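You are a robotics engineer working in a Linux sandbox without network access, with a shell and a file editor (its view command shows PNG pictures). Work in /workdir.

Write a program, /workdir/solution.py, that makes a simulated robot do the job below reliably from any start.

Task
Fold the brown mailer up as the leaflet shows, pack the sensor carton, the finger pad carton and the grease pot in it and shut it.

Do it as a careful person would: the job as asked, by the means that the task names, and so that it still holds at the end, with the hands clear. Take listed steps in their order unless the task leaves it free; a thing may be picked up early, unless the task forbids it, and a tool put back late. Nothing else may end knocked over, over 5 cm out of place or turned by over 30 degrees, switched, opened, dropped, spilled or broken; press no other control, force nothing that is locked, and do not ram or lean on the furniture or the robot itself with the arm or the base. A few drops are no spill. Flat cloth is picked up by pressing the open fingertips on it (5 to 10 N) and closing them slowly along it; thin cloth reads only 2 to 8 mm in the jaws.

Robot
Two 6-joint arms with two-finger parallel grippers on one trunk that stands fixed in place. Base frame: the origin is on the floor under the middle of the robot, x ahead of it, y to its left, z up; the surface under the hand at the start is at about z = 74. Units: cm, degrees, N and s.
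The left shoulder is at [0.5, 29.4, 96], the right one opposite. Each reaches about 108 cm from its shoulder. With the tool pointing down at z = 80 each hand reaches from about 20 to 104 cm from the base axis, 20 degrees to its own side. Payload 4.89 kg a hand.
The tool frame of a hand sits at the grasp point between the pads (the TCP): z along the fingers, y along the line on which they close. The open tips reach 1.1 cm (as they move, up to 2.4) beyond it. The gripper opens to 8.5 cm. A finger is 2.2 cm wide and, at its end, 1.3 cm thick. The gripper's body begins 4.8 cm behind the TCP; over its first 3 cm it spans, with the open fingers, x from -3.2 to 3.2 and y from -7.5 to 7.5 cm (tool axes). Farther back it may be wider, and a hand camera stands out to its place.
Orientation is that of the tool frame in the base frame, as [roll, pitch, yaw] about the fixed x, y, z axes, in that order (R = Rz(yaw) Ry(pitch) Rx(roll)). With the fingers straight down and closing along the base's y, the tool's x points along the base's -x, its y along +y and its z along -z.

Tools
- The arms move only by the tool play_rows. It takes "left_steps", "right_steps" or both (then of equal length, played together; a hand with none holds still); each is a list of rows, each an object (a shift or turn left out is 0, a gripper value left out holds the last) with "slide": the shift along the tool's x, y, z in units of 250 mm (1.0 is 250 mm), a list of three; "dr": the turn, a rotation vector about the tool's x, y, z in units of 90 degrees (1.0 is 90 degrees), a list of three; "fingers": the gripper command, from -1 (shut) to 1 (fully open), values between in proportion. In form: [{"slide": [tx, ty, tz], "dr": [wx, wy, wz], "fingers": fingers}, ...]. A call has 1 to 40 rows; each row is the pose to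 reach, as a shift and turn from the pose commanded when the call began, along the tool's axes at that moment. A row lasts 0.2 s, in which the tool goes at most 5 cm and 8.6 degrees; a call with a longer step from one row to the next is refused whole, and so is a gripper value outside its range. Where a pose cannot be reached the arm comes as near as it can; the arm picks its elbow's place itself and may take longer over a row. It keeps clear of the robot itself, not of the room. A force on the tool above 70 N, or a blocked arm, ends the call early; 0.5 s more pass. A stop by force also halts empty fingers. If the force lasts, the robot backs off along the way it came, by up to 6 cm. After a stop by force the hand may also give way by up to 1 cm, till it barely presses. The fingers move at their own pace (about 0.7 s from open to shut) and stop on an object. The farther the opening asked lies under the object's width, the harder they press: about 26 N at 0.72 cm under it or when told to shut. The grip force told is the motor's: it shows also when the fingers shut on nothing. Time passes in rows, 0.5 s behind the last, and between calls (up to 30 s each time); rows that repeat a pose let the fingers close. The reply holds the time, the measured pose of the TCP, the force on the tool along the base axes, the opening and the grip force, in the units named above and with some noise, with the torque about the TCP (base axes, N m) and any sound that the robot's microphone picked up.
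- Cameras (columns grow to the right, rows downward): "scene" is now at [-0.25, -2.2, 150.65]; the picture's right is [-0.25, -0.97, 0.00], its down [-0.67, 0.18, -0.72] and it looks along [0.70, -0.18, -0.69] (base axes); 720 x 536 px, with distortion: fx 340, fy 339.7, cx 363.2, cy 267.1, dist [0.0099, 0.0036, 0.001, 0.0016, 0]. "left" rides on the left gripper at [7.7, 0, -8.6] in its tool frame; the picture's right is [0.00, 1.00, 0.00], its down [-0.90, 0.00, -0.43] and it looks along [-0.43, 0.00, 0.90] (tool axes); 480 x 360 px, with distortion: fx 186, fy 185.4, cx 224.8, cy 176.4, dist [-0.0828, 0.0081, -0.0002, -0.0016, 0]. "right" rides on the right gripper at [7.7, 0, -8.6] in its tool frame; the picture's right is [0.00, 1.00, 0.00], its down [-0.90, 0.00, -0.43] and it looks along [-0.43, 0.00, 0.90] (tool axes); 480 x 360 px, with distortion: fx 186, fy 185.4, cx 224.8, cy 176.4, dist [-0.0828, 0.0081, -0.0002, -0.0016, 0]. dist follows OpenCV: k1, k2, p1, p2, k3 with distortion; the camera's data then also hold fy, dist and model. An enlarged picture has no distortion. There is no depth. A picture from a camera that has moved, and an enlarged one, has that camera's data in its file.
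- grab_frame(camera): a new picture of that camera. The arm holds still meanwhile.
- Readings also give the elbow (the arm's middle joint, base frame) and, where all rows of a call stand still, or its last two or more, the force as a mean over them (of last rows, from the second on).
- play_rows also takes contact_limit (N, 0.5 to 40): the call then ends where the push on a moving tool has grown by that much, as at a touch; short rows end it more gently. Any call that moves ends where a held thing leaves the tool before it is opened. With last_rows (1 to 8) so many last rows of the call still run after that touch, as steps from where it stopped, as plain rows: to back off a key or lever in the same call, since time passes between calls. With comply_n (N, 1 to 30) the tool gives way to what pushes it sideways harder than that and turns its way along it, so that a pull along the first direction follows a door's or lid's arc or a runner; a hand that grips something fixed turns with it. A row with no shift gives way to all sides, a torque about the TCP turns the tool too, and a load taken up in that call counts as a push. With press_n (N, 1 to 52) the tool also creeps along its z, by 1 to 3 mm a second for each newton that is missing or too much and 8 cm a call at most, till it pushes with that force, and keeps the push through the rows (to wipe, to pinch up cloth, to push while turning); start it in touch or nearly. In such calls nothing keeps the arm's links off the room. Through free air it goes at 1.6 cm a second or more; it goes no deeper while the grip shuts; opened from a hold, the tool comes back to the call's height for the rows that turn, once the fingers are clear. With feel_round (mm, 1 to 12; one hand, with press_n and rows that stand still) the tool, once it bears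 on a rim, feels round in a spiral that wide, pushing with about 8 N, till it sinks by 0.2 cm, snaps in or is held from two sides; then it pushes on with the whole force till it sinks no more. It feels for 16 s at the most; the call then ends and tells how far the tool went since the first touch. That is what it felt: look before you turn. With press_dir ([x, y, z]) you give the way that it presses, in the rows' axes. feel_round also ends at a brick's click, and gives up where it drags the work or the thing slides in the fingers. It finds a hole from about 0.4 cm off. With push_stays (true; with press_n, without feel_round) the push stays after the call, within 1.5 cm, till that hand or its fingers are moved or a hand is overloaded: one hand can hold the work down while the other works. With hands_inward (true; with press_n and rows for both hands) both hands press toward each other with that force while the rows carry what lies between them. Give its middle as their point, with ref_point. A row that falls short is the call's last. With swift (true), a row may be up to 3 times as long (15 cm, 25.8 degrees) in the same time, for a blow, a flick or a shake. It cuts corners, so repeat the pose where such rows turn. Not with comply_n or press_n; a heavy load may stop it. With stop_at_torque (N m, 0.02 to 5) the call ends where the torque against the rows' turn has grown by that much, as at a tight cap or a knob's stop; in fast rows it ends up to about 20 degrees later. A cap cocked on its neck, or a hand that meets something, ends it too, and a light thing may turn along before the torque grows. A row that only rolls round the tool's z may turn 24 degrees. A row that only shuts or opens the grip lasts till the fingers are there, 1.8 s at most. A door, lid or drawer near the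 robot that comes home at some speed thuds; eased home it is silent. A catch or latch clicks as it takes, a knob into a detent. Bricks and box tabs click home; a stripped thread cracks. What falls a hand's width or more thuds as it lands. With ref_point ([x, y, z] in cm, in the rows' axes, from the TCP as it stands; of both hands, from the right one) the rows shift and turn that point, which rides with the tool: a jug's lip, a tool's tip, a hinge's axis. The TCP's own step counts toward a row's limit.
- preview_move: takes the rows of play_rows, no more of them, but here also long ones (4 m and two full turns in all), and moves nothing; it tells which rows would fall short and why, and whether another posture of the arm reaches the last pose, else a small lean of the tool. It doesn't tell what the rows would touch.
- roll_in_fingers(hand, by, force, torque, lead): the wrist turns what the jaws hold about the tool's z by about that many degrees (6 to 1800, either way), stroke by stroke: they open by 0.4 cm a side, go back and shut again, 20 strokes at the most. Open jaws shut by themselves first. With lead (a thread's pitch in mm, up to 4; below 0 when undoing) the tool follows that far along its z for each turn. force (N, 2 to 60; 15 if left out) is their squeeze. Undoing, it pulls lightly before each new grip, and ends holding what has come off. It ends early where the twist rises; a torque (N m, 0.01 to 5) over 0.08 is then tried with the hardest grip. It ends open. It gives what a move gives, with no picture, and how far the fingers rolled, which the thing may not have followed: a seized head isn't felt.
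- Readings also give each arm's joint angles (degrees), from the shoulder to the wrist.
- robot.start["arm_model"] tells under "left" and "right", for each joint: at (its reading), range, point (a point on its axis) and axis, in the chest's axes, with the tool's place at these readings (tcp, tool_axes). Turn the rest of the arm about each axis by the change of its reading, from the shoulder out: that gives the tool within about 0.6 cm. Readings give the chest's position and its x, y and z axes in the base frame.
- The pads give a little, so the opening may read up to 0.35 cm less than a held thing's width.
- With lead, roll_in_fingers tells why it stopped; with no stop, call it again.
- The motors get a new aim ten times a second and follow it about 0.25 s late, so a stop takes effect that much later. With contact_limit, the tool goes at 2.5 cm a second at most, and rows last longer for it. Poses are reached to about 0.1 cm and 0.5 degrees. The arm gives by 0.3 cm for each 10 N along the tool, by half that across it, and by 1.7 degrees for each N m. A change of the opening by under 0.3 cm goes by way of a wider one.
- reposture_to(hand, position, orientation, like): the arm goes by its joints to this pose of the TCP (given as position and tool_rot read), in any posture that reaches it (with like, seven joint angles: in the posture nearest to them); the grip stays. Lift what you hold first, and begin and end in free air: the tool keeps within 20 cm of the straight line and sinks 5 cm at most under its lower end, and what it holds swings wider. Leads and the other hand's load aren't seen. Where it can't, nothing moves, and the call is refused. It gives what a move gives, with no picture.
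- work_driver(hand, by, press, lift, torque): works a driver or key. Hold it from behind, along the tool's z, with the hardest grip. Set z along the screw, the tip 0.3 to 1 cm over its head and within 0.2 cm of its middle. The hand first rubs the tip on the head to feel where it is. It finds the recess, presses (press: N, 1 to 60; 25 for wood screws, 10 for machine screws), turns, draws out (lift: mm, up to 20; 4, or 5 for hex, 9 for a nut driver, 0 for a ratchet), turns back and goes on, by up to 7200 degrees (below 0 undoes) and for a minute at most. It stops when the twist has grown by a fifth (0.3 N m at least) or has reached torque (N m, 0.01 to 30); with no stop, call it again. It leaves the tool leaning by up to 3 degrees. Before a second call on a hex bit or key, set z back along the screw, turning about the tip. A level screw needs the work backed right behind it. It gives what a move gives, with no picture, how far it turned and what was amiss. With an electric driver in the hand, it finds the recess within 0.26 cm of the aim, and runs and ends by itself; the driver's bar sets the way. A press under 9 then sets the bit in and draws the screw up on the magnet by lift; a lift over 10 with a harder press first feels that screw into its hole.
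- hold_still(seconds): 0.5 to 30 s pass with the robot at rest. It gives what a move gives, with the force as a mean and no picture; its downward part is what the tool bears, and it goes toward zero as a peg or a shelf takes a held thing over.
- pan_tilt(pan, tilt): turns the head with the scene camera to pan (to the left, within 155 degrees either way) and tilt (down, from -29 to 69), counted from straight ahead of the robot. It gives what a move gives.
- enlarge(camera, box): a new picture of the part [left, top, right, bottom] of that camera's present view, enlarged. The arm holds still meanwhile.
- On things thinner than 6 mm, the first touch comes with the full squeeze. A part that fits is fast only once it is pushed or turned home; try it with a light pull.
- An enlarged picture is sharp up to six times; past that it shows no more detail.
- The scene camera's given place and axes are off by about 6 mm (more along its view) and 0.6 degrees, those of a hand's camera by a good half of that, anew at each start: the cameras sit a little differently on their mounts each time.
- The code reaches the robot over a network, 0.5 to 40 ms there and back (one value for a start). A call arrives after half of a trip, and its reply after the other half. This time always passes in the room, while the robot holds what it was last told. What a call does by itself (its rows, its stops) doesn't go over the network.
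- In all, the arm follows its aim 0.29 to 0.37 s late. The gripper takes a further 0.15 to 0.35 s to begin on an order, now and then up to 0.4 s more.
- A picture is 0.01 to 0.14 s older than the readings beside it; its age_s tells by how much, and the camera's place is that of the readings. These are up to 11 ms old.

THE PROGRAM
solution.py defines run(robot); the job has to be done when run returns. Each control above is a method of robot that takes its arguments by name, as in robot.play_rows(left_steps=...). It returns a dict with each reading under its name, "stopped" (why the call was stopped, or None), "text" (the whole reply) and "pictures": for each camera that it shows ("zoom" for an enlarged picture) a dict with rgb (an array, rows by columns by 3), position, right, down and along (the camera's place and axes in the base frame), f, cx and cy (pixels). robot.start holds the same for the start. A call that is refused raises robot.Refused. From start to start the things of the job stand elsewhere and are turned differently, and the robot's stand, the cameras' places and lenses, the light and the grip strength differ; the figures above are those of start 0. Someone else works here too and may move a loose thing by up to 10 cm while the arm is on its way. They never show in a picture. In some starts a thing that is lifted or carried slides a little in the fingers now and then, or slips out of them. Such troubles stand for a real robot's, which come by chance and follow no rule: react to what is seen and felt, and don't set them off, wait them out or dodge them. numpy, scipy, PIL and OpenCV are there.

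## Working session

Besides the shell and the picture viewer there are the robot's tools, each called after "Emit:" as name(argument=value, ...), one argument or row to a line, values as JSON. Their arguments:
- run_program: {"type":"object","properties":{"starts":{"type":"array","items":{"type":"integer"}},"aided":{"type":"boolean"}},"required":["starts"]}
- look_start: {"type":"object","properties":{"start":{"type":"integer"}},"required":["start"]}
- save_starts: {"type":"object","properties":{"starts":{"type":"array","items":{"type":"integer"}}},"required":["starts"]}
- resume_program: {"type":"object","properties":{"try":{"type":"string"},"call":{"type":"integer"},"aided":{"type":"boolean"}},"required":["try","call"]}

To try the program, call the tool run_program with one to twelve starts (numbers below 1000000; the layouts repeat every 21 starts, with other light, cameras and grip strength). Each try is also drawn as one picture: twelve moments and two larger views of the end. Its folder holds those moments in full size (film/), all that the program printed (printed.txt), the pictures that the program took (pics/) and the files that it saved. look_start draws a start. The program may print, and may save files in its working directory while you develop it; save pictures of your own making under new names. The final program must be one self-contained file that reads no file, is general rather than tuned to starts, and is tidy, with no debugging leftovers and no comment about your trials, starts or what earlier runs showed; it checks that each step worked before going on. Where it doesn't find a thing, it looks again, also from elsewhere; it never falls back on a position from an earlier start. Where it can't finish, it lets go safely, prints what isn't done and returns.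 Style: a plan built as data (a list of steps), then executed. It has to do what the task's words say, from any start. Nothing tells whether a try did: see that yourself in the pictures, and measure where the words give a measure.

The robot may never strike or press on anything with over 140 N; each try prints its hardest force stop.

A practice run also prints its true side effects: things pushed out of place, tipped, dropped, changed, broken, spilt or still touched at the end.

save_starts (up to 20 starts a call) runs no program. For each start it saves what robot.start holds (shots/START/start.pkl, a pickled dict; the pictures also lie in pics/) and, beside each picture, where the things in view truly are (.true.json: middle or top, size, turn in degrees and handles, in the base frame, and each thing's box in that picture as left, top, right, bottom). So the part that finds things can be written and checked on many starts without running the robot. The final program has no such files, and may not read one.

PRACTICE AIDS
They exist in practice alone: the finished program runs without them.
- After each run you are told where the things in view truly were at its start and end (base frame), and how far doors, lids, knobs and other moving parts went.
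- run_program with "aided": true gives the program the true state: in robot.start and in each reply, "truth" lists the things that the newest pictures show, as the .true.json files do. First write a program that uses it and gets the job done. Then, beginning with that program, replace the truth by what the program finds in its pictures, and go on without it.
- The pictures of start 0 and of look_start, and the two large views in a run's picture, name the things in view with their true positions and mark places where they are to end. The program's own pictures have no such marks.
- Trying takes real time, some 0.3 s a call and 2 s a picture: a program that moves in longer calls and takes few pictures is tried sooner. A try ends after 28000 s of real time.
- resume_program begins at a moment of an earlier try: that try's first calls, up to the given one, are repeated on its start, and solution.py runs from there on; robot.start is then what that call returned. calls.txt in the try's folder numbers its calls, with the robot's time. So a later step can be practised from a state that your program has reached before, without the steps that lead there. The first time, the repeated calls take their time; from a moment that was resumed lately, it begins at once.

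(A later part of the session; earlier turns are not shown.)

```bash
cd /workdir; cat src/f_job.py
```

```text
# ----------------------------------------------------------------------------------------------------------- the job

TRIES = 3
GOOD_FIT, FAIR_FIT = .68, .45
STRICTNESS = {'ear': (.7, .1), 'wing': (0., .7)}  # the least evidence for a crease, and how far another angle may lead
WHOLE_MAILER = np.array([(u, v, z) for u in (-23, 23) for v, z in ((-13, 0), (24, 0), (12, 18))], float)
SIDE_WALL_SPRUNG = {'outer wall': 51, 'wall top': 48, 'inner wall': 64}
LID_CREASES = ('back wall', 'lid', 'tuck flap')
RISING_LID = ((0, 0, 0), (0, 0, 45), (0, 0, 90), (32, 57, -8), (90, -36, 20))  # where these three may come to rest
CLOSING_LID = ((86, -36, 20), (88, -10, 20), (88, -20, 64), (88, 20, 64), (88, 54, 64), (90, 90, 90))
LID_SHUT = {'back wall': 90, 'lid': 90, 'tuck flap': 90}
LID_STANDING = {'back wall': 88, 'lid': -38, 'tuck flap': 20, 'left back ear': -41, 'right back ear': -41}


def cube(centre, half):
    return np.asarray(centre[:3]) + np.array(list(itertools.product((-half, half), (-half, half), (0, 3))))


def is_inside(place):
    """Whether a point of the mailer's frame lies over its floor."""
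    return abs(place[0]) < 8 and abs(place[1]) < 4.6


class Job:
    """What is known of the mailer and the items, and the steps that change it."""

    def __init__(self, robot):
        self.rig = Rig(robot)
        self.frame = self.goal = self.table = self.view = None
        self.near, self.folds, self.attempt = RIGHT, {}, 0
        self.grasps = {}

    # Moves in the mailer's frame

    def move(self, side, poses, speed=4.5, spin=8., hold=0):
        stopped = self.rig.move(side, [self.frame.place(pose) for pose in poses], speed, spin, hold)
        if stopped:
            raise Trouble(stopped)

    def travel(self, goals, height):
        goals = {side: within_reach(side, self.frame.place(pose), .5) for side, pose in goals.items()}
        self.rig.travel(goals, self.frame.z + height)

    def force(self, side):
        return self.rig.force(side) @ self.frame.axes

    def pinch(self, side, poses, speed=4.5, hold=3):
        """Moves through poses that shut the fingers on the card."""
        self.move(side, poses, speed, hold=hold)
        show(self, 'pinched')  #D
        if not self.rig.is_gripping(side):
            raise Trouble('the fingers missed the card')

    def hold_down(self, side, pose, height, force=42., preload=(0, 0, 0)):
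        """Leaves a hand pressing on the card, and makes sure that the mailer is still where it was."""
        if not self.rig.is_pressing(side):
            self.travel({side: pose.shifted(UP * 1.3)}, height)
            self.rig.touch(side)
        self.rig.press(side, force, self.frame.axes @ preload)
        if not (self.is_in_place(self.rig.grab(NAMES[side])) or self.is_in_place(self.picture('scene'))):
            raise Trouble('the mailer has been moved')

    def let_go(self):
        for side in NAMES:
            if self.rig.is_pressing(side):
                self.rig.let_go(side)

    def stand_back(self, height=9.):
        self.let_go()
        self.travel({side: aside(side) for side in NAMES}, height)

    def go_home(self, *sides):
        goals = {side: home(side) for side in sides}
        away = {side: goal for side, goal in goals.items() if np.linalg.norm(self.rig.aims[side].p - goal.p) > 1}
        if away:
            self.rig.travel(away, TABLE_HEIGHT + 22)

    def withdraw(self):
        """Puts a held item back, lets go of the card, and takes both hands up and away."""
        rig = self.rig
        for side in NAMES:
            rig.sync(side)
            if side in self.grasps:
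                grasp = self.grasps.pop(side)
                if np.linalg.norm(grasp.p - rig.aims[side].p) > 1:
                    rig.travel({side: grasp.shifted(UP * 2.8)}, TABLE_HEIGHT + 19)
                    rig.move(side, [grasp], .4, contact_limit=4.)
            opening = rig.pose(side).opening
            rig.aims[side] = rig.aims[side]._replace(opening=opening)
            if opening > .1 and not rig.is_pressing(side):
                rig.move(side, [rig.aims[side]._replace(opening=min(opening + 2.5, 8.5))], hold=4)
        for side in sorted(NAMES, key=lambda each: (rig.is_pressing(each), -rig.aims[each].opening)):
            if rig.aims[side].tip[2] < TABLE_HEIGHT + 18:
                rig.move(side, [rig.aims[side].backed(5)], 1.)
        self.go_home(*NAMES)

    def recover(self, creases):
        """Gets ready for another go at a step: looks afresh at the mailer and at the step's creases."""
        self.withdraw()
        if self.table is None:
            return
        self.find_mailer()
        if 'lid' in creases:
            self.recognise_lid(CLOSING_LID if 'tuck flap' in creases else RISING_LID)
        for crease in creases:
            if crease not in LID_CREASES:
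                self.remeasure(crease)
        self.find_mailer(list(creases))
        if all(abs(angle) < 15 for angle in self.folds.values()):
            self.arrange()
        self.stand_back(20)

    # Looking

    def survey(self):
        """Finds the flat blank, the free part of the table and the items."""
        rig = self.rig
        views = [rig.view(camera, picture) for camera, picture in rig.lenses.items()]
        self.go_home(*NAMES)
        views += [rig.grab(name) for name in NAMES.values()]
        for bearing in (0, 40, -40, None):
            frame = search_mailer(views, {}, Frame(70, 0, TABLE_HEIGHT, 0), 120, 180)
            fits = [fit_mailer([view], frame, {}) for view in views]
            if max(fit[2] for fit in fits) > .8:
                break
            if bearing is None:
                raise Trouble('the flat mailer is nowhere to be seen')
            views.append(rig.face([70 * cos(bearing), 70 * sin(bearing), TABLE_HEIGHT]))
        self.frame = max(fits, key=lambda fit: fit[2])[0]
        self.near = near_side(self.frame)
        rig.face([64, (self.frame.y - 22 * self.near) / 2, self.frame.z])
        views.append(rig.zoom('scene', cube(self.frame, 36)))
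        top = map_table(views, self.frame)
        bare, region = top & ~footprint(self.frame, {}), distance_to(top) < 6
        sightings = {item: max((find_item(view, item, bare, self.frame.z, region) for view in views),
                               key=lambda sighting: sighting[0]) for item in ITEMS}
        self.table = Table(top, {item: frame for item, (fit, frame) in sightings.items() if fit > GOOD_FIT})
        for item in ITEMS:
            if item not in self.table.items:
                self.look_for(item)
                self.table = Table(top, self.table.items)
        self.goal = choose_work_frame(self.table, self.frame)
        note('survey', self.goal, [round(float(s[0]), 2) for s in sightings.values()])  #D
        show(self, 'survey')  #D

    def picture(self, camera):
        return self.rig.zoom(camera, self.frame.point(WHOLE_MAILER))

    def is_in_place(self, view):
        frame, _, support = fit_mailer([view], self.frame, self.folds, reaches=(.8, .5, .3))
        show(self, f'held {support:.2f} {math.dist(frame[:2], self.frame[:2]):.2f}')  #D
        return support > .45 and math.dist(frame[:2], self.frame[:2]) < 1.2

    def find_mailer(self, loose=(), camera='scene'):
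        """Measures where the mailer is, and the angles of some creases; searches round about if it has been moved."""
        self.view = self.picture(camera)
        frame, folds, support = fit_mailer([self.view], self.frame, self.folds, loose)
        for enough, radius, spin in ((.6, 14, 44), (.45, 40, 180)):
            if support < enough:
                wide = self.rig.zoom('scene', cube(self.frame, 22 + radius))
                start = search_mailer([wide], self.folds, self.frame, radius, spin)
                frame, folds, support = max(fit_mailer([wide], start, self.folds, loose), (frame, folds, support),
                                            key=lambda fit: fit[2])
        if support < .4:
            raise Trouble('the mailer does not look as it should')
        self.frame, self.folds = frame, folds
        show(self, f'found {support:.2f} ' + ' '.join(f'{folds[n]:.0f}' for n in loose))  #D

    def find_blank(self, side):
        """Measures where the flat blank is with the camera of a hand over it, which errs less than the head's."""
        self.find_mailer(camera=NAMES[side])
        frame, _, support = fit_mailer([self.view], search_mailer([self.view], {}, self.frame, 5, 4), {})
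        if support > .4:
            self.frame = frame
        show(self, f'found again {support:.2f}')  #D

    def evidence(self, crease):
        """How well the last view of the mailer bears out each angle of a crease."""
        angles = range(0 if PANELS[crease].parent == 'floor' else -50, 121, 5)
        return {angle: crease_evidence(self.view, self.frame, self.folds, crease, angle) for angle in angles}

    def remeasure(self, crease):
        """Takes the angle of a crease that the last view's lines speak for, unless its silhouette is against it."""
        evidence = self.evidence(crease)

        def merit(angle):
            support = fit_mailer([self.view], self.frame, {**self.folds, crease: angle}, reaches=(.4,))[2]
            return evidence[angle] + 15 * support

        believed = min(evidence, key=lambda angle: abs(angle - self.folds.get(crease, 0.)))
        self.folds[crease] = max(believed, *sorted(evidence, key=evidence.get)[-6:], key=merit)

    def recognise_lid(self, postures):
        """Takes that posture of the back wall, the lid and the tuck flap which the last view speaks for."""
        card = card_map(self.view, self.table.bare, self.frame)
        fits = [fit_mailer([self.view], self.frame, {**self.folds, **dict(zip(LID_CREASES, angles))}, LID_CREASES)
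                for angles in postures]
        note('   lid', *[f'{card_cover(self.view, card, *fit[:2]):.0f}/{fit[2]:.2f}' for fit in fits])  #D
        self.folds = max(fits, key=lambda fit: card_cover(self.view, card, *fit[:2]) + 90 * fit[2])[1]

    def expect(self, angles):
        """Checks by sight that creases stand at their angles."""
        self.folds.update(angles)
        self.find_mailer(list(angles))
        for crease, wanted in angles.items():
            evidence = self.evidence(crease)
            score = max(evidence[angle] for angle in evidence if abs(angle - wanted) <= 18)
            note(f'   ex {crease} {max(evidence, key=evidence.get)} ' + '%.1f/%.1f' % tuple(max(s for a, s in evidence.items() if (abs(a - wanted) > 18) == far) for far in (False, True)))  #D
            least, slack = STRICTNESS.get(crease.split()[-1], (.7, .7))
            if score < max(least, max(evidence.values()) - slack):
                raise Trouble(f'the {crease} is not seen where it should stand')

    def calibrate(self):
        """Works out how the cameras really sit, from several views of the flat blank."""
        near, views = self.near, []
        self.travel({-near: aside(-near).shifted([-near * 12, 0, 6])}, 20)
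        for u, v, z, camera in ((2, 6, 22, (near, 0)), (12, 2, 14, FRONT), (4, 6, 22, (-near, -.2))):
            self.travel({near: tip_at([near * u, v, z], attitude(camera))}, 14)
            self.rig.wait(.5)
            views.append(self.rig.grab(NAMES[near]))
        self.stand_back()
        views += [self.rig.grab(NAMES[-near]), self.picture('scene')]
        cameras, faces = list(self.rig.mounts), mailer_faces({})

        def model(values):
            trial = Frame(*values[:2], self.frame.z, values[2])
            return [trial.point(face) for face in faces], dict(zip(cameras, values[3:].reshape(-1, 6)))

        spread = np.concatenate([[2, 2, 5], *(np.full(6, .8 if camera == 'scene' else .4) for camera in cameras)])
        values, support = fit_outline(views, [view.tone for view in views], model,
                                      [self.frame.x, self.frame.y, self.frame.yaw, *np.zeros(18)], spread,
                                      (2., 1.5, 1., .6, .4, .3, .2, .2))
        if support < .7:
            raise Trouble('the views of the blank do not agree')
        self.frame, self.rig.mounts = Frame(*values[:2], self.frame.z, values[2]), model(values)[1]
        show(self, f'calibrated {support:.2f} {np.round(values[3:], 2)}')  #D

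    def sight(self, item, camera, centre, radius):
        """Looks for an item round a place, and notes where it is if it is seen."""
        view = self.rig.zoom(camera, cube(centre, radius + 4))
        bare = self.table.bare & (self.table.room > 2) & (distance_to(footprint(self.frame, self.folds)) > 2)
        region = (np.linalg.norm(GRID - centre[:2], axis=2) < radius) & (self.table.inside > -3)
        fit, frame = find_item(view, item, bare, self.frame.z, region)
        sighted(self, item, camera, fit, frame)  #D
        seen_well = fit > GOOD_FIT or fit > FAIR_FIT and (math.dist(frame[:2], centre[:2]) < 2
                                                          or is_inside(self.frame.local(frame.origin)))
        if seen_well:
            self.table.items[item] = frame
        return seen_well

    def look_for(self, item):
        """Finds an item with the head's camera, or else with a hand's, from one place after another."""
        last = self.table.items.pop(item, None)
        self.go_home(*NAMES)
        if last and self.sight(item, 'scene', last, 15) or self.sight(item, 'scene', self.frame, 55):
            return
        spots = [self.frame.point([u, v, 0]) for u in (0, -30, 30, -52, 52) for v in (0, 22)]
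        spots = [spot for spot in spots if on_grid(self.table.inside, [spot]) > -6]
        for spot in [last.origin, *spots] if last else spots:
            side = min(NAMES, key=lambda each: np.linalg.norm(spot - arm_base(each)))
            inward = unit((arm_base(side) - spot) * (1, 1, 0))
            pose = tip_at(spot + inward * 14 + UP * 26, attitude(inward, 20))
            if reachable(side, [pose]) and self.table.headroom(hand_balls(pose), self.frame.z) > 0:
                self.go_home(-side)
                self.rig.travel({side: pose}, self.frame.z + 26)
                if self.sight(item, NAMES[side], spot, 24):
                    return
        raise Trouble(f'the {item.name} is nowhere to be seen')

    def locate(self, item, side):
        """Looks for an item with the camera of a hand that is over it, and then everywhere; gives if it was there."""
        there = self.sight(item, NAMES[side], self.where(item), 12)
        if not there:
            self.look_for(item)
        return there

    def where(self, item):
        if item not in self.table.items:
            self.look_for(item)
        return self.table.items[item]

    def place_of(self, item):
        return self.frame.local(self.where(item).origin)

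    # Handling the items

    def obstacles(self, item=None, folds=None):
        """Balls that stand for the raised parts of the mailer and, if an item is named, for the other items."""
        card = np.vstack(mailer_faces(folds or self.folds))
< truncated lines 291-563 >
...lf, side):
        """Bends both ears at one end far inward, so that they spring back to square."""
        self.hold_down(-side, flap_holder(-side), 8)
        for end in (1, -1):
            sweep, back = ear_sweep(side, end), behind_ear(side, end, 125)
            self.travel({side: sweep[0]}, 8)
            self.move(side, sweep[1:], 1.2, hold=2)
            self.rig.wait(4)
            show(self, 'ear over')  #D
            self.move(side, [behind_ear(side, end, 145), back, back.raised(7.5)], 1.2, hold=2)
        self.stand_back()

    def crease_side_wall(self, side):
        """Raises a side wall by its inner half and breaks the two creases of its top."""
        rig, out = self.rig, (side, 0)

        def finger(point):
            return outer_pad(side, point, 5, 5.)

        def on_inner(outer, inner, along=5.6, opening=0., up=.35):
            point = np.array([side * 9.08, -.5, CARD / 2]) + along * spoke(out, outer) + up * spoke(out, inner)
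            return outer_pad(side, point, 90 - inner, opening)

        self.hold_down(-side, floor_holder(-side), 8, preload=(side * 4, 0, 0))
        self.travel({side: beyond_tab(side)}, 9)
        pivot = self.crease_flap(side, (side * 14.52, 0), out, 5.53, out)
        self.travel({side: finger(np.array([side * 20.8, -2.5, 2.]))}, 5)
        self.lift_flap(side, pivot - (0, 2.5, 0), out, 5.33, finger)
        self.move(side, [on_inner(0, 58, 5.7, 5, 3.6), on_inner(0, 66, 5.7, 4, 2.8)], .8, hold=1)
        self.pinch(side, [on_inner(0, 66, 5.6, 3, 1.8)] + [on_inner(0, 66, 5.5, opening, 1.2) for opening in (2, 1, 0)],
                   .8, 4)
        up = ((15, 72), (30, 82), (45, 90), (60, 96), (75, 101), (86, 104))
        self.move(side, [on_inner(*angles) for angles in up], .8, hold=2)
        rig.wait(5)
        show(self, 'up')  #D
        self.pinch(side, [on_inner(outer, 106) for outer in (72, 58, 44)], .8, 1)
        touched = None
        for along in np.arange(5.4, 2.7, -.2):
            self.move(side, [on_inner(44, 106, along)], .5, hold=2)
            push, at = self.force(side) @ spoke(out, 44), self.frame.local(rig.pose(side).p) @ spoke(out, 44)
            if touched is None and push > 4:
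                touched = at
            feel.append(f'{(touched or at) - at:.2f}/{push:.0f}')  #D
            if push > 40 or touched is not None and touched - at > np.interp(push, [18, 28], [.55, .75]):
                break
        note('   push', *feel); feel.clear()  #D
        if touched is None:
            raise Trouble('the side wall gave no resistance')
        rig.wait(4)
        show(self, f'compressed {along:.1f}')  #D
        self.move(side, [on_inner(47, 106, 5.2), on_inner(47, 106, 5.2, 3)], .5, hold=3)
        self.move(side, [on_inner(47, 106, 5.2, 3, 7)], 2., hold=1)
        self.folds.update({f'{NAMES[side]} {name}': angle
                           for name, angle in (('outer wall', 45), ('wall top', 58), ('inner wall', -8))})
        rig.clicked = False
        show(self, 'off')  #D

    def roll_side_wall(self, side):
        """Rolls a creased side wall over the ears between the fingers and works its tab into the floor's slot.

        The tab rides on the floor till it drops in, so the fingers rise as they shut and then draw the wall down.
        """
        rig = self.rig
        self.travel({side: astride_wall(side, 3.4, 45, 4.5, 9)}, 11)
        self.move(side, [astride_wall(side, 3.4, 45, 4.5)], .8, hold=2)
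        show(self, 'V')  #D
        for stage in ((3.2, 30, 4.3), (3., 15, 4.), (2.2, 0, 3.6), (1.2, 0, 3.2), (1., 0, 2.2)):
            self.move(side, [astride_wall(side, *stage)], .6, 5., hold=1)
        show(self, 'astride')  #D
        closing = [astride_wall(side, 1.3, 0, 1.6), astride_wall(side, 1.6, 0, 1.1), round_wall(side, 1.9, .7),
                   round_wall(side, 2.2, 0.)]
        self.move(side, closing, .15, hold=3)
        show(self, f'shut o{rig.pose(side).opening:.2f}')  #D
        if not rig.clicked:
            self.move(side, [round_wall(side, 1.2, 0.)], .15, hold=2)
            show(self, f'down o{rig.pose(side).opening:.2f}')  #D
        self.move(side, [round_wall(side, 2., 3.)], .3, hold=3)
        self.move(side, [round_wall(side, 7., 3.)], 2.)
        show(self, 'open')  #D
        if not rig.clicked:
            self.move(side, [tip_at([side * 8.2, 0, 6.4], attitude(FRONT))], hold=4)
            self.move(side, [tip_at([side * 8.2, 0, 4.75], attitude(FRONT))], .2, hold=3)
            show(self, 'top')  #D

    def has_sprung(self, side):
        """Whether the last view of the mailer shows a side wall as it stands when its tab is free."""
        sprung = {f'{NAMES[side]} {name}': angle for name, angle in SIDE_WALL_SPRUNG.items()}
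        return crease_evidence(self.view, self.frame, {**self.folds, **sprung}, *next(iter(sprung.items()))) > 2.5

    def lock_side_wall(self, side):
        """Rolls a side wall in till its tab is heard to click."""
        rig = self.rig
        rig.clicked = rig.clicked and not self.has_sprung(side)
        for _ in range(TRIES):
            if not rig.clicked:
                self.hold_down(-side, floor_holder(-side), 8, 22.)
                self.roll_side_wall(side)
        if not rig.clicked:
            raise Trouble("the side wall's tab did not click home")
        self.folds.update({f'{NAMES[side]} wall top': 90, f'{NAMES[side]} inner wall': 90})
        self.stand_back()

    def check_side_walls(self):
        for side in filter(self.has_sprung, NAMES):
            self.lock_side_wall(side)
            self.expect({f'{NAMES[side]} outer wall': 90})
        self.folds.update(zip(LID_CREASES, CLOSING_LID[0]))

    # Packing

    def pack(self, item, u, end=None):
        self.put_in(item, u)
        self.stand_back(14)
        self.find_mailer()
        self.see_inside(item)
        if end:
            self.push_aside(item, end)
            self.stand_back(14)

    def put_in(self, item, u):
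        """Puts an item on the mailer's floor at u."""
        for _ in range(3 * TRIES):
            place = self.place_of(item)
            show(self, f'at {np.round(place[:2], 1)}')  #D
            if math.dist(place[:2], (u, .4)) < 1.5:
                return
            side = self.pick(item, upright=True)
            if side is None and is_inside(self.place_of(item)):
                return
            if side is None:
                self.park(item, distance_to(footprint(self.frame, self.folds)) < 4)
                continue
            start = self.rig.aims[side]
            rise, round_end = start.p[2] - self.frame.z + CARD + .05, math.copysign(22, self.place_of(item)[0])
            end, before, corner = (self.frame.place(Pose(np.array([*spot, rise]), attitude(FRONT), 0.))
                                   for spot in ((u, .4), (u, -11), (round_end, -9)))
            way = [start.shifted(UP * 6.6), None] if is_inside(self.place_of(item)) else (
                self.clear_way(side, start, before, 6.6, [corner]))
            if way is None:
                raise Trouble(f'there is no way to carry the {item.name}')
            self.carry(side, item, way[:-1] + [end.shifted(UP * 6.6), end])
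        raise Trouble(f'the {item.name} does not stay in the mailer')

    def push_aside(self, item, end):
        """Pushes a packed carton toward an end of the held mailer, short of where the lid's wing comes down."""
        side = self.near

        def finger(u, v, z):
            return tip_at([end * u, v, z], attitude(FRONT, 6, [side, 0]))

        for _ in range(TRIES + 1):
            (u, v, _), half = self.place_of(item), self.extent(item)[0]
            show(self, f'aside {u:.1f} {v:.1f} {half:.1f}')  #D
            if end * u + half > 6.9:
                return
            self.hold_rim(.4)
            entry, v = end * u - half - 2.1, np.clip(v, -.3, .8)
            self.move(side, [finger(entry, v, 9)], hold=4)
            self.move(side, [finger(entry, v, 3.2)], 2.5, hold=1)
            if not self.rig.move(side, [self.frame.place(finger(entry, v, 1.15))], .5, contact_limit=4.):
                self.move(side, [finger(7.5 - 2 * half - 1.3, v, 1.15)], .5, hold=2)
                self.move(side, [finger(7.5 - 2 * half - 1.9, v, 1.4)], .5)
            self.see_inside(item)
        raise Trouble(f'the {item.name} does not slide aside')

    def extent(self, item):
        """How far an item reaches from its middle along the mailer's u and v."""
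        askew = 0. if item.round else self.where(item).yaw - self.frame.yaw
        return abs(turn(UP, askew)[:2, :2]) @ (item.width / 2, item.length / 2)

    def see_inside(self, item):
        """Makes sure, with the camera of a hand over the mailer, that an item lies in it."""
        side = self.near
        lookout = tip_at([side * 2, 1, 13], attitude(FRONT), 8.5)
        for _ in range(TRIES):
            if np.linalg.norm(self.rig.aims[side].p - self.frame.point(lookout.p)) > .5:
                self.travel({side: lookout}, 13)
            there = self.locate(item, side)
            if not is_inside(self.place_of(item)):
                break
            if there:
                return
            self.go_home(-side)
        raise Trouble(f'the {item.name} is not seen in the mailer')

    def check_packing(self):
        for item in ITEMS:
            self.see_inside(item)
            show(self, f'lies {np.round(self.place_of(item)[:2], 1)}')  #D
        self.stand_back(14)

    # Shutting

    def hold_rim(self, overhang=0.):
        self.hold_down(-self.near, rim_holder(-self.near, overhang), 9, 22.)

    def hand_over(self, side):
        """This hand takes the upright lid from the other one."""
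        ready = on_lid(side, 3.)
        self.move(side, [ready.backed(8).shifted([side * 6, 0, 0]), ready.backed(7.5), ready], 2., hold=1)
        self.pinch(side, [on_lid(side)], hold=4)
        self.move(-side, [on_lid(-side, 3.)], hold=3)
        self.move(-side, [on_lid(-side, 3.).backed(7.5), on_lid(-side).backed(8).shifted([-side * 10, 0, 0])], 2.)

    def bend_wing(self, side):
        first, last = behind_wing(side, 0), behind_wing(side, 75)
        self.rig.move(side, [self.rig.aims[side].raised(self.frame.z + 10)], 3.)
        self.move(side, [first.shifted([side * du, dv, dz]) for du, dv, dz in ((5, -3, 2), (3.5, 1, 0), (0, 1, 0))], 3.,
                  hold=1)
        self.move(side, [behind_wing(side, angle) for angle in [*range(0, 136, 15), 151]], .8, hold=1)
        self.rig.wait(8)
        show(self, 'wing over')  #D
        self.move(side, [behind_wing(side, angle) for angle in (135, 115, 95)] + [last, last.shifted([side * 6, -2, 2])],
                  1.5, hold=1)

    def fold_lid_flaps(self):
        """Holds the lid upright with one hand while the other bends a wing, then bends the tuck flap."""
        side = self.near
        self.find_mailer()
        self.hold_rim(.4)
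        self.take_lid(side, 3., on_lid(side))
        self.let_go()
        for each in (-side, side):
            self.bend_wing(each)
            self.hand_over(each)
        self.folds.update({'lid': 0, 'tuck flap': 0, 'left lid wing': 88, 'right lid wing': 88})
        self.hold_rim(.5)
        self.move(side, [on_lid(side, .9)], hold=2)
        self.move(side, [on_tuck(side, 90, 0, .9)], .8, 5., hold=1)
        self.pinch(side, [on_tuck(side, 90, 0)])
        self.move(side, [on_tuck(side, 90 - 5 * k, 12 * k) for k in range(1, 11)], 1.5, hold=1)
        self.rig.wait(6)
        show(self, 'tuck over')  #D
        self.move(side, [on_tuck(side, 40 + 6 * k, 120 - 10 * k) for k in range(1, 6)], 1.5, hold=1)
        self.move(side, [on_tuck(side, 70, 70, 4.)], hold=3)
        self.move(side, [on_tuck(side, 70, 70, 4.).backed(6.2)], 1.5, hold=1)
        self.travel({side: aside(side)}, 22)
        self.let_go()

    def shut_lid(self):
        """Swings the lid down, squeezes the tuck flap so that it passes inside the front wall, and presses it home."""
        side, start = self.near, min(self.folds['back wall'] + self.folds['lid'], 140)

        def behind(lid, opening=8.4):
            return behind_lid(side, lid, np.interp(lid, [60, 110], [1.2, 3.]),
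                              np.interp(lid, [110, 125, 143], [-5, -12, -20]), opening)

        def ease(poses, speed, spin, hold):
            self.move(side, poses, speed, spin, hold)
            show(self, 'shutting')  #D
            if np.linalg.norm(self.force(side)) > 8:
                raise Trouble('the lid has caught on something')

        self.hold_rim()
        self.travel({side: behind(start).shifted(spoke((0, 1), start - 90) * 1.5)}, 22)
        ease([behind(lid) for lid in np.linspace(start, max(start, 125), 9)], 1.5, 8., 1)
        ease([behind(143)], 1., 8., 1)
        ease([behind(143, opening) for opening in (7.5, 6.5, 5.7, 5.2)], 1., 8., 3)
        for lid, tuck, down in ((143, 64, 3.2), (143, 80, 2.9), (143, 98, 2.6), (144, 116, 2.3), (152, 116, 2.2),
                                (160, 114, 1.9), (165, 109, 1.7)):
            ease([across_corner(side, lid, tuck, 3., down)], .4, 4., 2)
        for lid, lean in ((167, 20), (171, 5), (176, -8), (180, -10)):
            ease([behind_lid(side, lid, 2.5, lean, 4.5)], .5, 5., 2)
        self.rig.wait(8)
        self.rig.let_go(side)
        self.stand_back(12)

    def expect_shut(self, angles):
        """Looks at the lid from one side, since the head sees a lid that is ajar within the outline of a shut one."""
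        self.folds.update(angles)
        self.find_mailer()
        side = max(NAMES, key=lambda each: on_grid(self.table.room, [self.frame.point([-each * 22, 0, 0])]))
        self.travel({side: tip_at([side * 13, 2, 13], attitude(FRONT, 25, [side, 0]))}, 14)
        view = self.rig.grab(NAMES[side])
        self.stand_back(14)
        card = card_map(view, self.table.bare, self.frame)
        covers = {lid: card_cover(view, card, self.frame, {**self.folds, 'lid': lid}) for lid in range(30, 91, 5)}
        frame = fit_mailer([view], self.frame, self.folds)[0]
        ajar, shut = (crease_evidence(view, frame, self.folds, 'lid', lid) for lid in (78, 86))
        note('   covers', side, *[f'{c:.0f}' for c in covers.values()], f'lines {ajar:.1f} {shut:.1f}')  #D
        if max(covers.values()) > covers[90] + 12 or ajar > shut - 1:
            raise Trouble('the lid does not stay down')

    def square_front(self):
        """Pushes the front wall upright again, which the tuck flap has bent outward on its way in."""
        side = self.near
        self.hold_rim()
        ready, home_in = (pushing(np.array([side * 3, v, 3.8]), (0, -1, 0), attitude(FRONT)) for v in (-7., -5.))
        self.travel({side: ready}, 9)
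        show(self, 'ready')  #D
        self.rig.move(side, [self.frame.place(home_in)], .15, hold=8)
        show(self, 'squared')  #D
        self.rig.wait(3)
        self.move(side, [ready], .5, hold=1)
        show(self, 'off')  #D
        self.stand_back(12)
```

```bash
cd /workdir; sed -n 284,570p src/f_job.py
```

```text
        return self.frame.local(self.where(item).origin)

    # Handling the items

    def obstacles(self, item=None, folds=None):
        """Balls that stand for the raised parts of the mailer and, if an item is named, for the other items."""
        card = np.vstack(mailer_faces(folds or self.folds))
        balls = [[*point, .1] for point in self.frame.point(card[card[:, 2] > 1])] + [[0, 0, 0, 0]]
        for other, place in self.table.items.items():
            if item not in (None, other):
                balls += [[*place.point([u * (other.width / 2 - 1.1), v * (other.length / 2 - 1.1), 1.1]), 1.2]
                          for u in (-1, 1) for v in (-1, 0, 1)]
        return np.array(balls)

    def pick(self, item, upright=False):
        """Takes an item in the fingers; gives the hand, or None if no hand can take it."""
        rig, watching = self.rig, None
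        for _ in range(4 * TRIES):
            grasp = choose_grasp(item, self.where(item), self.table, self.obstacles(item), upright)
            if grasp is None:
                return None
            side, pose = grasp
            above = pose.backed(10)
            if side != watching or np.linalg.norm(rig.aims[side].p - above.p) > 3:
                self.go_home(-side)
                rig.travel({side: above._replace(opening=8.5)}, self.frame.z + 19)
            else:
                rig.move(side, [above, pose.backed(3.2)], 3., hold=1)
                if not rig.move(side, [pose], .5, contact_limit=6.):
                    rig.move(side, [pose._replace(opening=0.)], hold=6)
                    show(self, f'gripped {rig.pose(side).opening:.2f}')  #D
                    if rig.pose(side).opening > item.width - .6:
                        self.grasps[side] = rig.aims[side]
                        return side
                rig.move(side, [rig.aims[side]._replace(opening=pose.opening)], hold=4)
                rig.move(side, [above], 3., hold=2)
            watching = side if self.locate(item, side) else None
        raise Trouble(f'the {item.name} could not be gripped')

    def carry(self, side, item, poses):
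        """Carries the held item through poses, sets it down at the last, and looks where it has ended up."""
        rig, frame = self.rig, self.table.items[item]
        poses = [pose._replace(opening=0.) for pose in poses]
        stopped = rig.move(side, [*poses[:-1], poses[-1].shifted(UP * 2.8)], 3.5, hold=1, carrying=True)
        if rig.has_load(side):
            if stopped:
                raise Trouble(stopped)
            rig.move(side, [poses[-1]], .4, hold=1, carrying=True, contact_limit=4.)
            show(self, f'set down {rig.pose(side).opening:.2f} {rig.aims[side].p[2] - poses[-1].p[2]:.2f}')  #D
        else:
            print(f'The {item.name} has slipped from the fingers.')
            note('SLIP', item.name)  #D
        del self.grasps[side]
        hand = rig.aims[side]._replace(opening=max(rig.pose(side).opening, item.width) + .8)
        rig.move(side, [hand], hold=5)
        clear, above = (lifted(side, hand, self.frame.z + height) for height in (8, 13))
        rig.move(side, [clear, above._replace(opening=8.5)], 3., hold=3)
        self.table.items[item] = Frame(*hand.p[:2], frame.z, frame.yaw)
        self.locate(item, side)

    def clear_way(self, side, start, end, lift, detours=()):
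        """A low way for a hand with an item that keeps clear of the mailer and of what else stands on the table."""
        card, ways = np.vstack([self.obstacles(), arm_balls(-side, self.rig.aims[-side])]), []
        for height, via in [(lift, [])] + [(lift, [pose]) for pose in detours] + [(12., []), (19., [])]:
            corners = [lifted(side, pose, pose.tip[2] + height) for pose in (start, *via, end)]
            way = corners[:1] + [pose for a, b in zip(corners, corners[1:]) for pose in crossing(side, a, b)]
            rows = stepped(start, way + [end], 3.)
            balls = [np.vstack([arm_balls(side, row), [*row.tip + UP * 2.6, 3.4]]) for row in rows]
            if reachable(side, rows, .2) and all(gap(each, card) > 0 for each in balls):
                headroom = min(self.table.headroom(each[-1:], self.frame.z) for each in balls[len(balls) // 4:])
                ways.append((min(headroom, 0.), way + [end]))
        return max(ways, key=lambda each: each[0])[1] if ways else None

    def park(self, item, taken):
        """Sets an item down away from the taken cells, where an upright hand reaches it; gives if it got there."""
        side = self.pick(item)
        if side is None:
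            raise Trouble(f'the {item.name} is out of reach')
        start, frame = self.rig.aims[side], self.table.items[item]
        spot = np.append(choose_parking(item, self.table, side, taken), frame.z)
        for spin in (0, 30, -30, 60, -60, 90, -90):
            R = turn(UP, spin)
            way = self.clear_way(side, start, Pose(spot + R @ (start.p - frame.origin), R @ start.R, 0.), 4.)
            if way:
                self.carry(side, item, way)
                return math.dist(self.where(item)[:2], spot[:2]) < 2.5
        raise Trouble(f'there is no way to move the {item.name}')

    def arrange(self):
        """Moves the items that are in the way, and slides the blank to where it will be folded."""
        parked = []
        for _ in range(4 * TRIES):
            there = math.dist(self.frame[:2], self.goal[:2]) < 1.2 and abs(wrap(self.frame.yaw - self.goal.yaw)) < 3
            path, side, pose = ([self.frame], None, None) if there else choose_slide(self.table, self.frame, self.goal)
            taken = distance_to(footprint(self.goal, {})) < 4.5
            taken |= np.any([footprint(frame, {}) for frame in path], 0)
            to_move = [item for item in ITEMS
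                       if on_grid(distance_to(taken), [self.where(item)]) < (1 if item in parked else 5)]
            if to_move:
                if self.park(to_move[0], taken):
                    parked.append(to_move[0])
            elif there:
                return
            else:
                self.slide(side, pose, path)
        raise Trouble('the blank does not stay where it can be folded')

    def bring_near(self):
        """Moves those items that could not be taken upright once the lid stands in the way."""
        for item in ITEMS:
            for _ in range(TRIES):
                if (choose_grasp(item, self.where(item), self.table, self.obstacles(item, LID_STANDING), True)
                        or self.park(item, distance_to(footprint(self.frame, {})) < 4.5)):
                    break
        self.arrange()

    def slide(self, side, pose, path):
        """Drags the blank along a path of frames under the fingertips, unless it has been moved meanwhile."""
        rig, planned = self.rig, self.frame
        self.go_home(-side)
        self.travel({side: pose.raised(14)}, 20)
        self.find_blank(side)
        if math.dist(planned[:2], self.frame[:2]) > 2.5 or abs(wrap(planned.yaw - self.frame.yaw)) > 5:
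            return
        self.move(side, [pose.shifted(UP * 1.2)], 3., hold=1)
        rig.touch(side)
        options = rig.pressing(side, 20.)
        rig.move(side, [rig.aims[side]], hold=3, **options)
        depth = rig.aims[side].p[2] - self.frame.place(pose).p[2]
        rig.move(side, [frame.place(pose).shifted(UP * depth) for frame in path], 1.2, 5., hold=1, **options)
        self.frame = min(path, key=lambda frame: np.linalg.norm(frame.point(pose.p) - rig.aims[side].p))
        rig.let_go(side)
        show(self, 'slid')  #D
        self.move(side, [pose.raised(20)], hold=2)
        self.find_blank(side)

    # Folding

    def feel_edge(self, side, level, beyond):
        """Skims a finger over the table toward a flat flap's edge; gives how far out of place that is, or None.

        beyond gives the hand's pose for a distance beyond the edge and a height.
        """
        self.move(side, [beyond(.9, .5)], 1.5, hold=2)
        self.rig.sync(side)
        height = .03
        for distance in (.7, .45, *np.arange(-.25, -1.3, -.2)):
            self.move(side, [beyond(distance, height)], .3, hold=2)
            force = self.force(side)
            clearance = self.rig.pose(side).p[2] - self.frame.place(beyond(0, 0)).p[2]
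            feel.append(f'{clearance:.2f}/{force[2]:.0f}')  #D
            if distance < 0 and force @ level > 3:
                return distance + force @ level / 30
            height = max(-.25, height + (force[2] / 40 if force[2] > 1.5 else .02 - clearance))
        return None

    def crease_flap(self, side, hinge, out, length, camera=FRONT):
        """Bends a flat flap by friction on its edge, so that it stays ajar; gives its crease's place as felt."""
        hinge, level = np.array([*hinge, 0.]), spoke(out, 0)

        def finger(point):
            return pushing(point, level, attitude(camera))

        def beyond(distance, height):
            return finger(hinge + level * (length + distance) + UP * height)

        edge = self.feel_edge(side, level, beyond)
        note('   feel', *feel); feel.clear()  #D
        if edge is None:
            return hinge
        pivot, radius = hinge + level * edge, length - .4
        for _ in range(TRIES):
            self.move(side, [finger(pivot + level * radius - UP * .03)], hold=2)
            note(f'   bite {self.force(side) @ level:.1f}')  #D
            radius -= max(0., 9 - self.force(side) @ level) / 30
            arc = [finger(pivot + spoke(out, angle) * radius - UP * .03)
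                   for angle in (0, 0, 1.5, 3.5, 6, 9, 13, 18, 24, 30, 36, 42)]
            self.move(side, arc, hold=2)
            show(self, f'42 {edge:.2f} {self.force(side) @ spoke(out, 42):.1f}')  #D
            bent = self.force(side) @ spoke(out, 42) > 2
            self.move(side, [arc[-1].shifted(level * 1.2 - UP * .8), beyond(edge + .7, 1.), beyond(edge + .6, .3)], 1.,
                      hold=1)
            if bent:
                break
            self.move(side, [beyond(edge + .5, .03)], .15, hold=1)
            radius -= .1
        return pivot

    def lift_flap(self, side, pivot, out, length, finger, drift=(0, 0)):
        """Gets under a flap that is ajar and lifts it to 50 degrees.

        finger gives the hand's pose for a point of contact. The result gives the pose for any angle of the flap.
        """
        def under(angle):
            centre = pivot + np.array([*drift, 0]) * np.clip((angle - 70) / 50, 0, 1)
            point = centre + spoke(out, angle) * (length - np.interp(angle, [30, 50], [.25, 0]) - (angle > 90))
            sink = np.interp(angle, [45, 90], [.7, 1]) if angle <= 90 else np.interp(angle, [90, 180], [0, .15])
            return finger(np.append(point[:2], max(.12, point[2] - sink)))

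        self.move(side, [under(0).shifted(spoke(out, 0) * .8)], 1.5, hold=1)
        self.move(side, [under(angle) for angle in (0, 8, 13, 18, 24, 30, 36, 43, 50)], .7, hold=3)
        show(self, '50')  #D
        return under

    def take_lid(self, side, u, grip, to_wall=86.):
        """Pinches the tuck flap, stands the lid upright by it, and slides the fingers down to a grip on the lid."""
        wall = self.folds.get('back wall', 0.)
        lid = wall + self.folds.get('lid', 0.)
        lean = 90 - lid - self.folds['tuck flap']

        def on_flap(part, opening=0., short=1.4):
            angles = wall + (to_wall - wall) * part, lid + (92 - lid) * part + 12 * sin(180 * part)
            return over_ridge(side, u, *angles, -short, lean * (1 - part), opening)

        above = on_flap(0, 7., 6.5)
        self.travel({side: above}, above.tip[2] + 1)
        self.move(side, [on_flap(0, 7.)], 1.5, hold=1)
        self.pinch(side, [on_flap(0, opening) for opening in (5, 3, 1.5, 0)])
        self.move(side, [on_flap(part) for part in np.linspace(0, 1, 11)], 1.8, hold=1)
        show(self, 'upright')  #D
        self.move(side, [on_flap(1, .9)], hold=2)
        show(self, 'opened')  #D
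        self.move(side, [grip._replace(opening=.9)], .8, 5., hold=1)
        self.pinch(side, [grip])

    def raise_back_wall(self):
        """Lifts the lid by its tuck flap, then folds the back wall far over, since its crease springs back."""
        side = self.near

        def finger(point):
            return pushing(point, (0, 1, 0), attitude(FRONT))

        def lid(wall, angle, opening=0.):
            return over_ridge(side, 1., wall, angle, 1.5, 90. - angle, opening)

        flat = self.folds.get('back wall', 0.) < 15
        self.travel({side: finger(np.array([side, 26., 2.])) if flat else aside(side)}, 12)
        self.hold_down(-side, standing(-side * 4.5, -3, attitude(FRONT, 35, [-side * .7, -1])), 9, preload=(0, -4, 0))
        if flat:
            under = self.lift_flap(side, self.crease_flap(side, (side, 20.25), (0, 1), 4.85), (0, 1), 4.85, finger)
            self.move(side, [under(angle) for angle in [*range(58, 135, 8), 135]], .8, hold=3)
            self.move(side, [under(110), under(85), under(60)], 1.8)
            self.folds.update({'back wall': 0., 'lid': 0., 'tuck flap': 90.})
        if self.folds['lid'] < 25:
            self.take_lid(side, 1., lid(90, 90))
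        else:
            buckled = self.folds['back wall']
            self.take_lid(side, 1., lid(buckled, 90), buckled)
            self.move(side, [lid(wall, 90) for wall in np.linspace(buckled, 90, 6)], .8, hold=2)
            show(self, 'unbuckled')  #D
        over = ((95, 85), (105, 80), (120, 78), (135, 80), (148, 84), (157, 87), (165, 89))
        self.move(side, [lid(*angles) for angles in over], .8, hold=2)
        self.rig.wait(8)
        show(self, 'over')  #D
        self.move(side, [lid(*angles) for angles in ((150, 85), (130, 77), (112, 70), (98, 64))], 1.2)
        self.move(side, [lid(98, 64, 4.)], hold=3)
        self.move(side, [lid(98, 64, 4.).backed(8)], 1.5)
        self.folds.update(LID_STANDING)
        self.let_go()
        self.travel({side: aside(side)}, 22)
        self.stand_back()

    def raise_front_wall(self):
        side = self.near

        def finger(point):
            return pushing(point, (0, -1, 0), attitude(FRONT))

        self.travel({side: finger(np.array([side * 7.6, -8, 5.]))}, 9)
        self.hold_down(-side, standing(-side * 3.5, 2.7, attitude(FRONT, 33, [-side, -.15])), 9, preload=(0, 4, 0))
        pivot = self.crease_flap(side, (side * 2.6, -5.1), FRONT, 5.2)
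        under = self.lift_flap(side, pivot, FRONT, 5.2, finger, (side * 4, 0))
        self.move(side, [under(angle) for angle in [*range(58, 157, 8), 157]], .8, hold=3)
        self.rig.wait(7)
        show(self, 'over')  #D
        self.move(side, [under(angle) for angle in (150, 130, 110, 90, 70)] + [under(70).raised(8)], 1.5)
        self.folds.update({'left front ear': -32, 'right front ear': -32})
        self.stand_back()

    def fold_ears(self, side):
        """Bends both ears at one end far inward, so that they spring back to square."""
        self.hold_down(-side, flap_holder(-side), 8)
        for end in (1, -1):
            sweep, back = ear_sweep(side, end), behind_ear(side, end, 125)
            self.travel({side: sweep[0]}, 8)
            self.move(side, sweep[1:], 1.2, hold=2)
            self.rig.wait(4)
```

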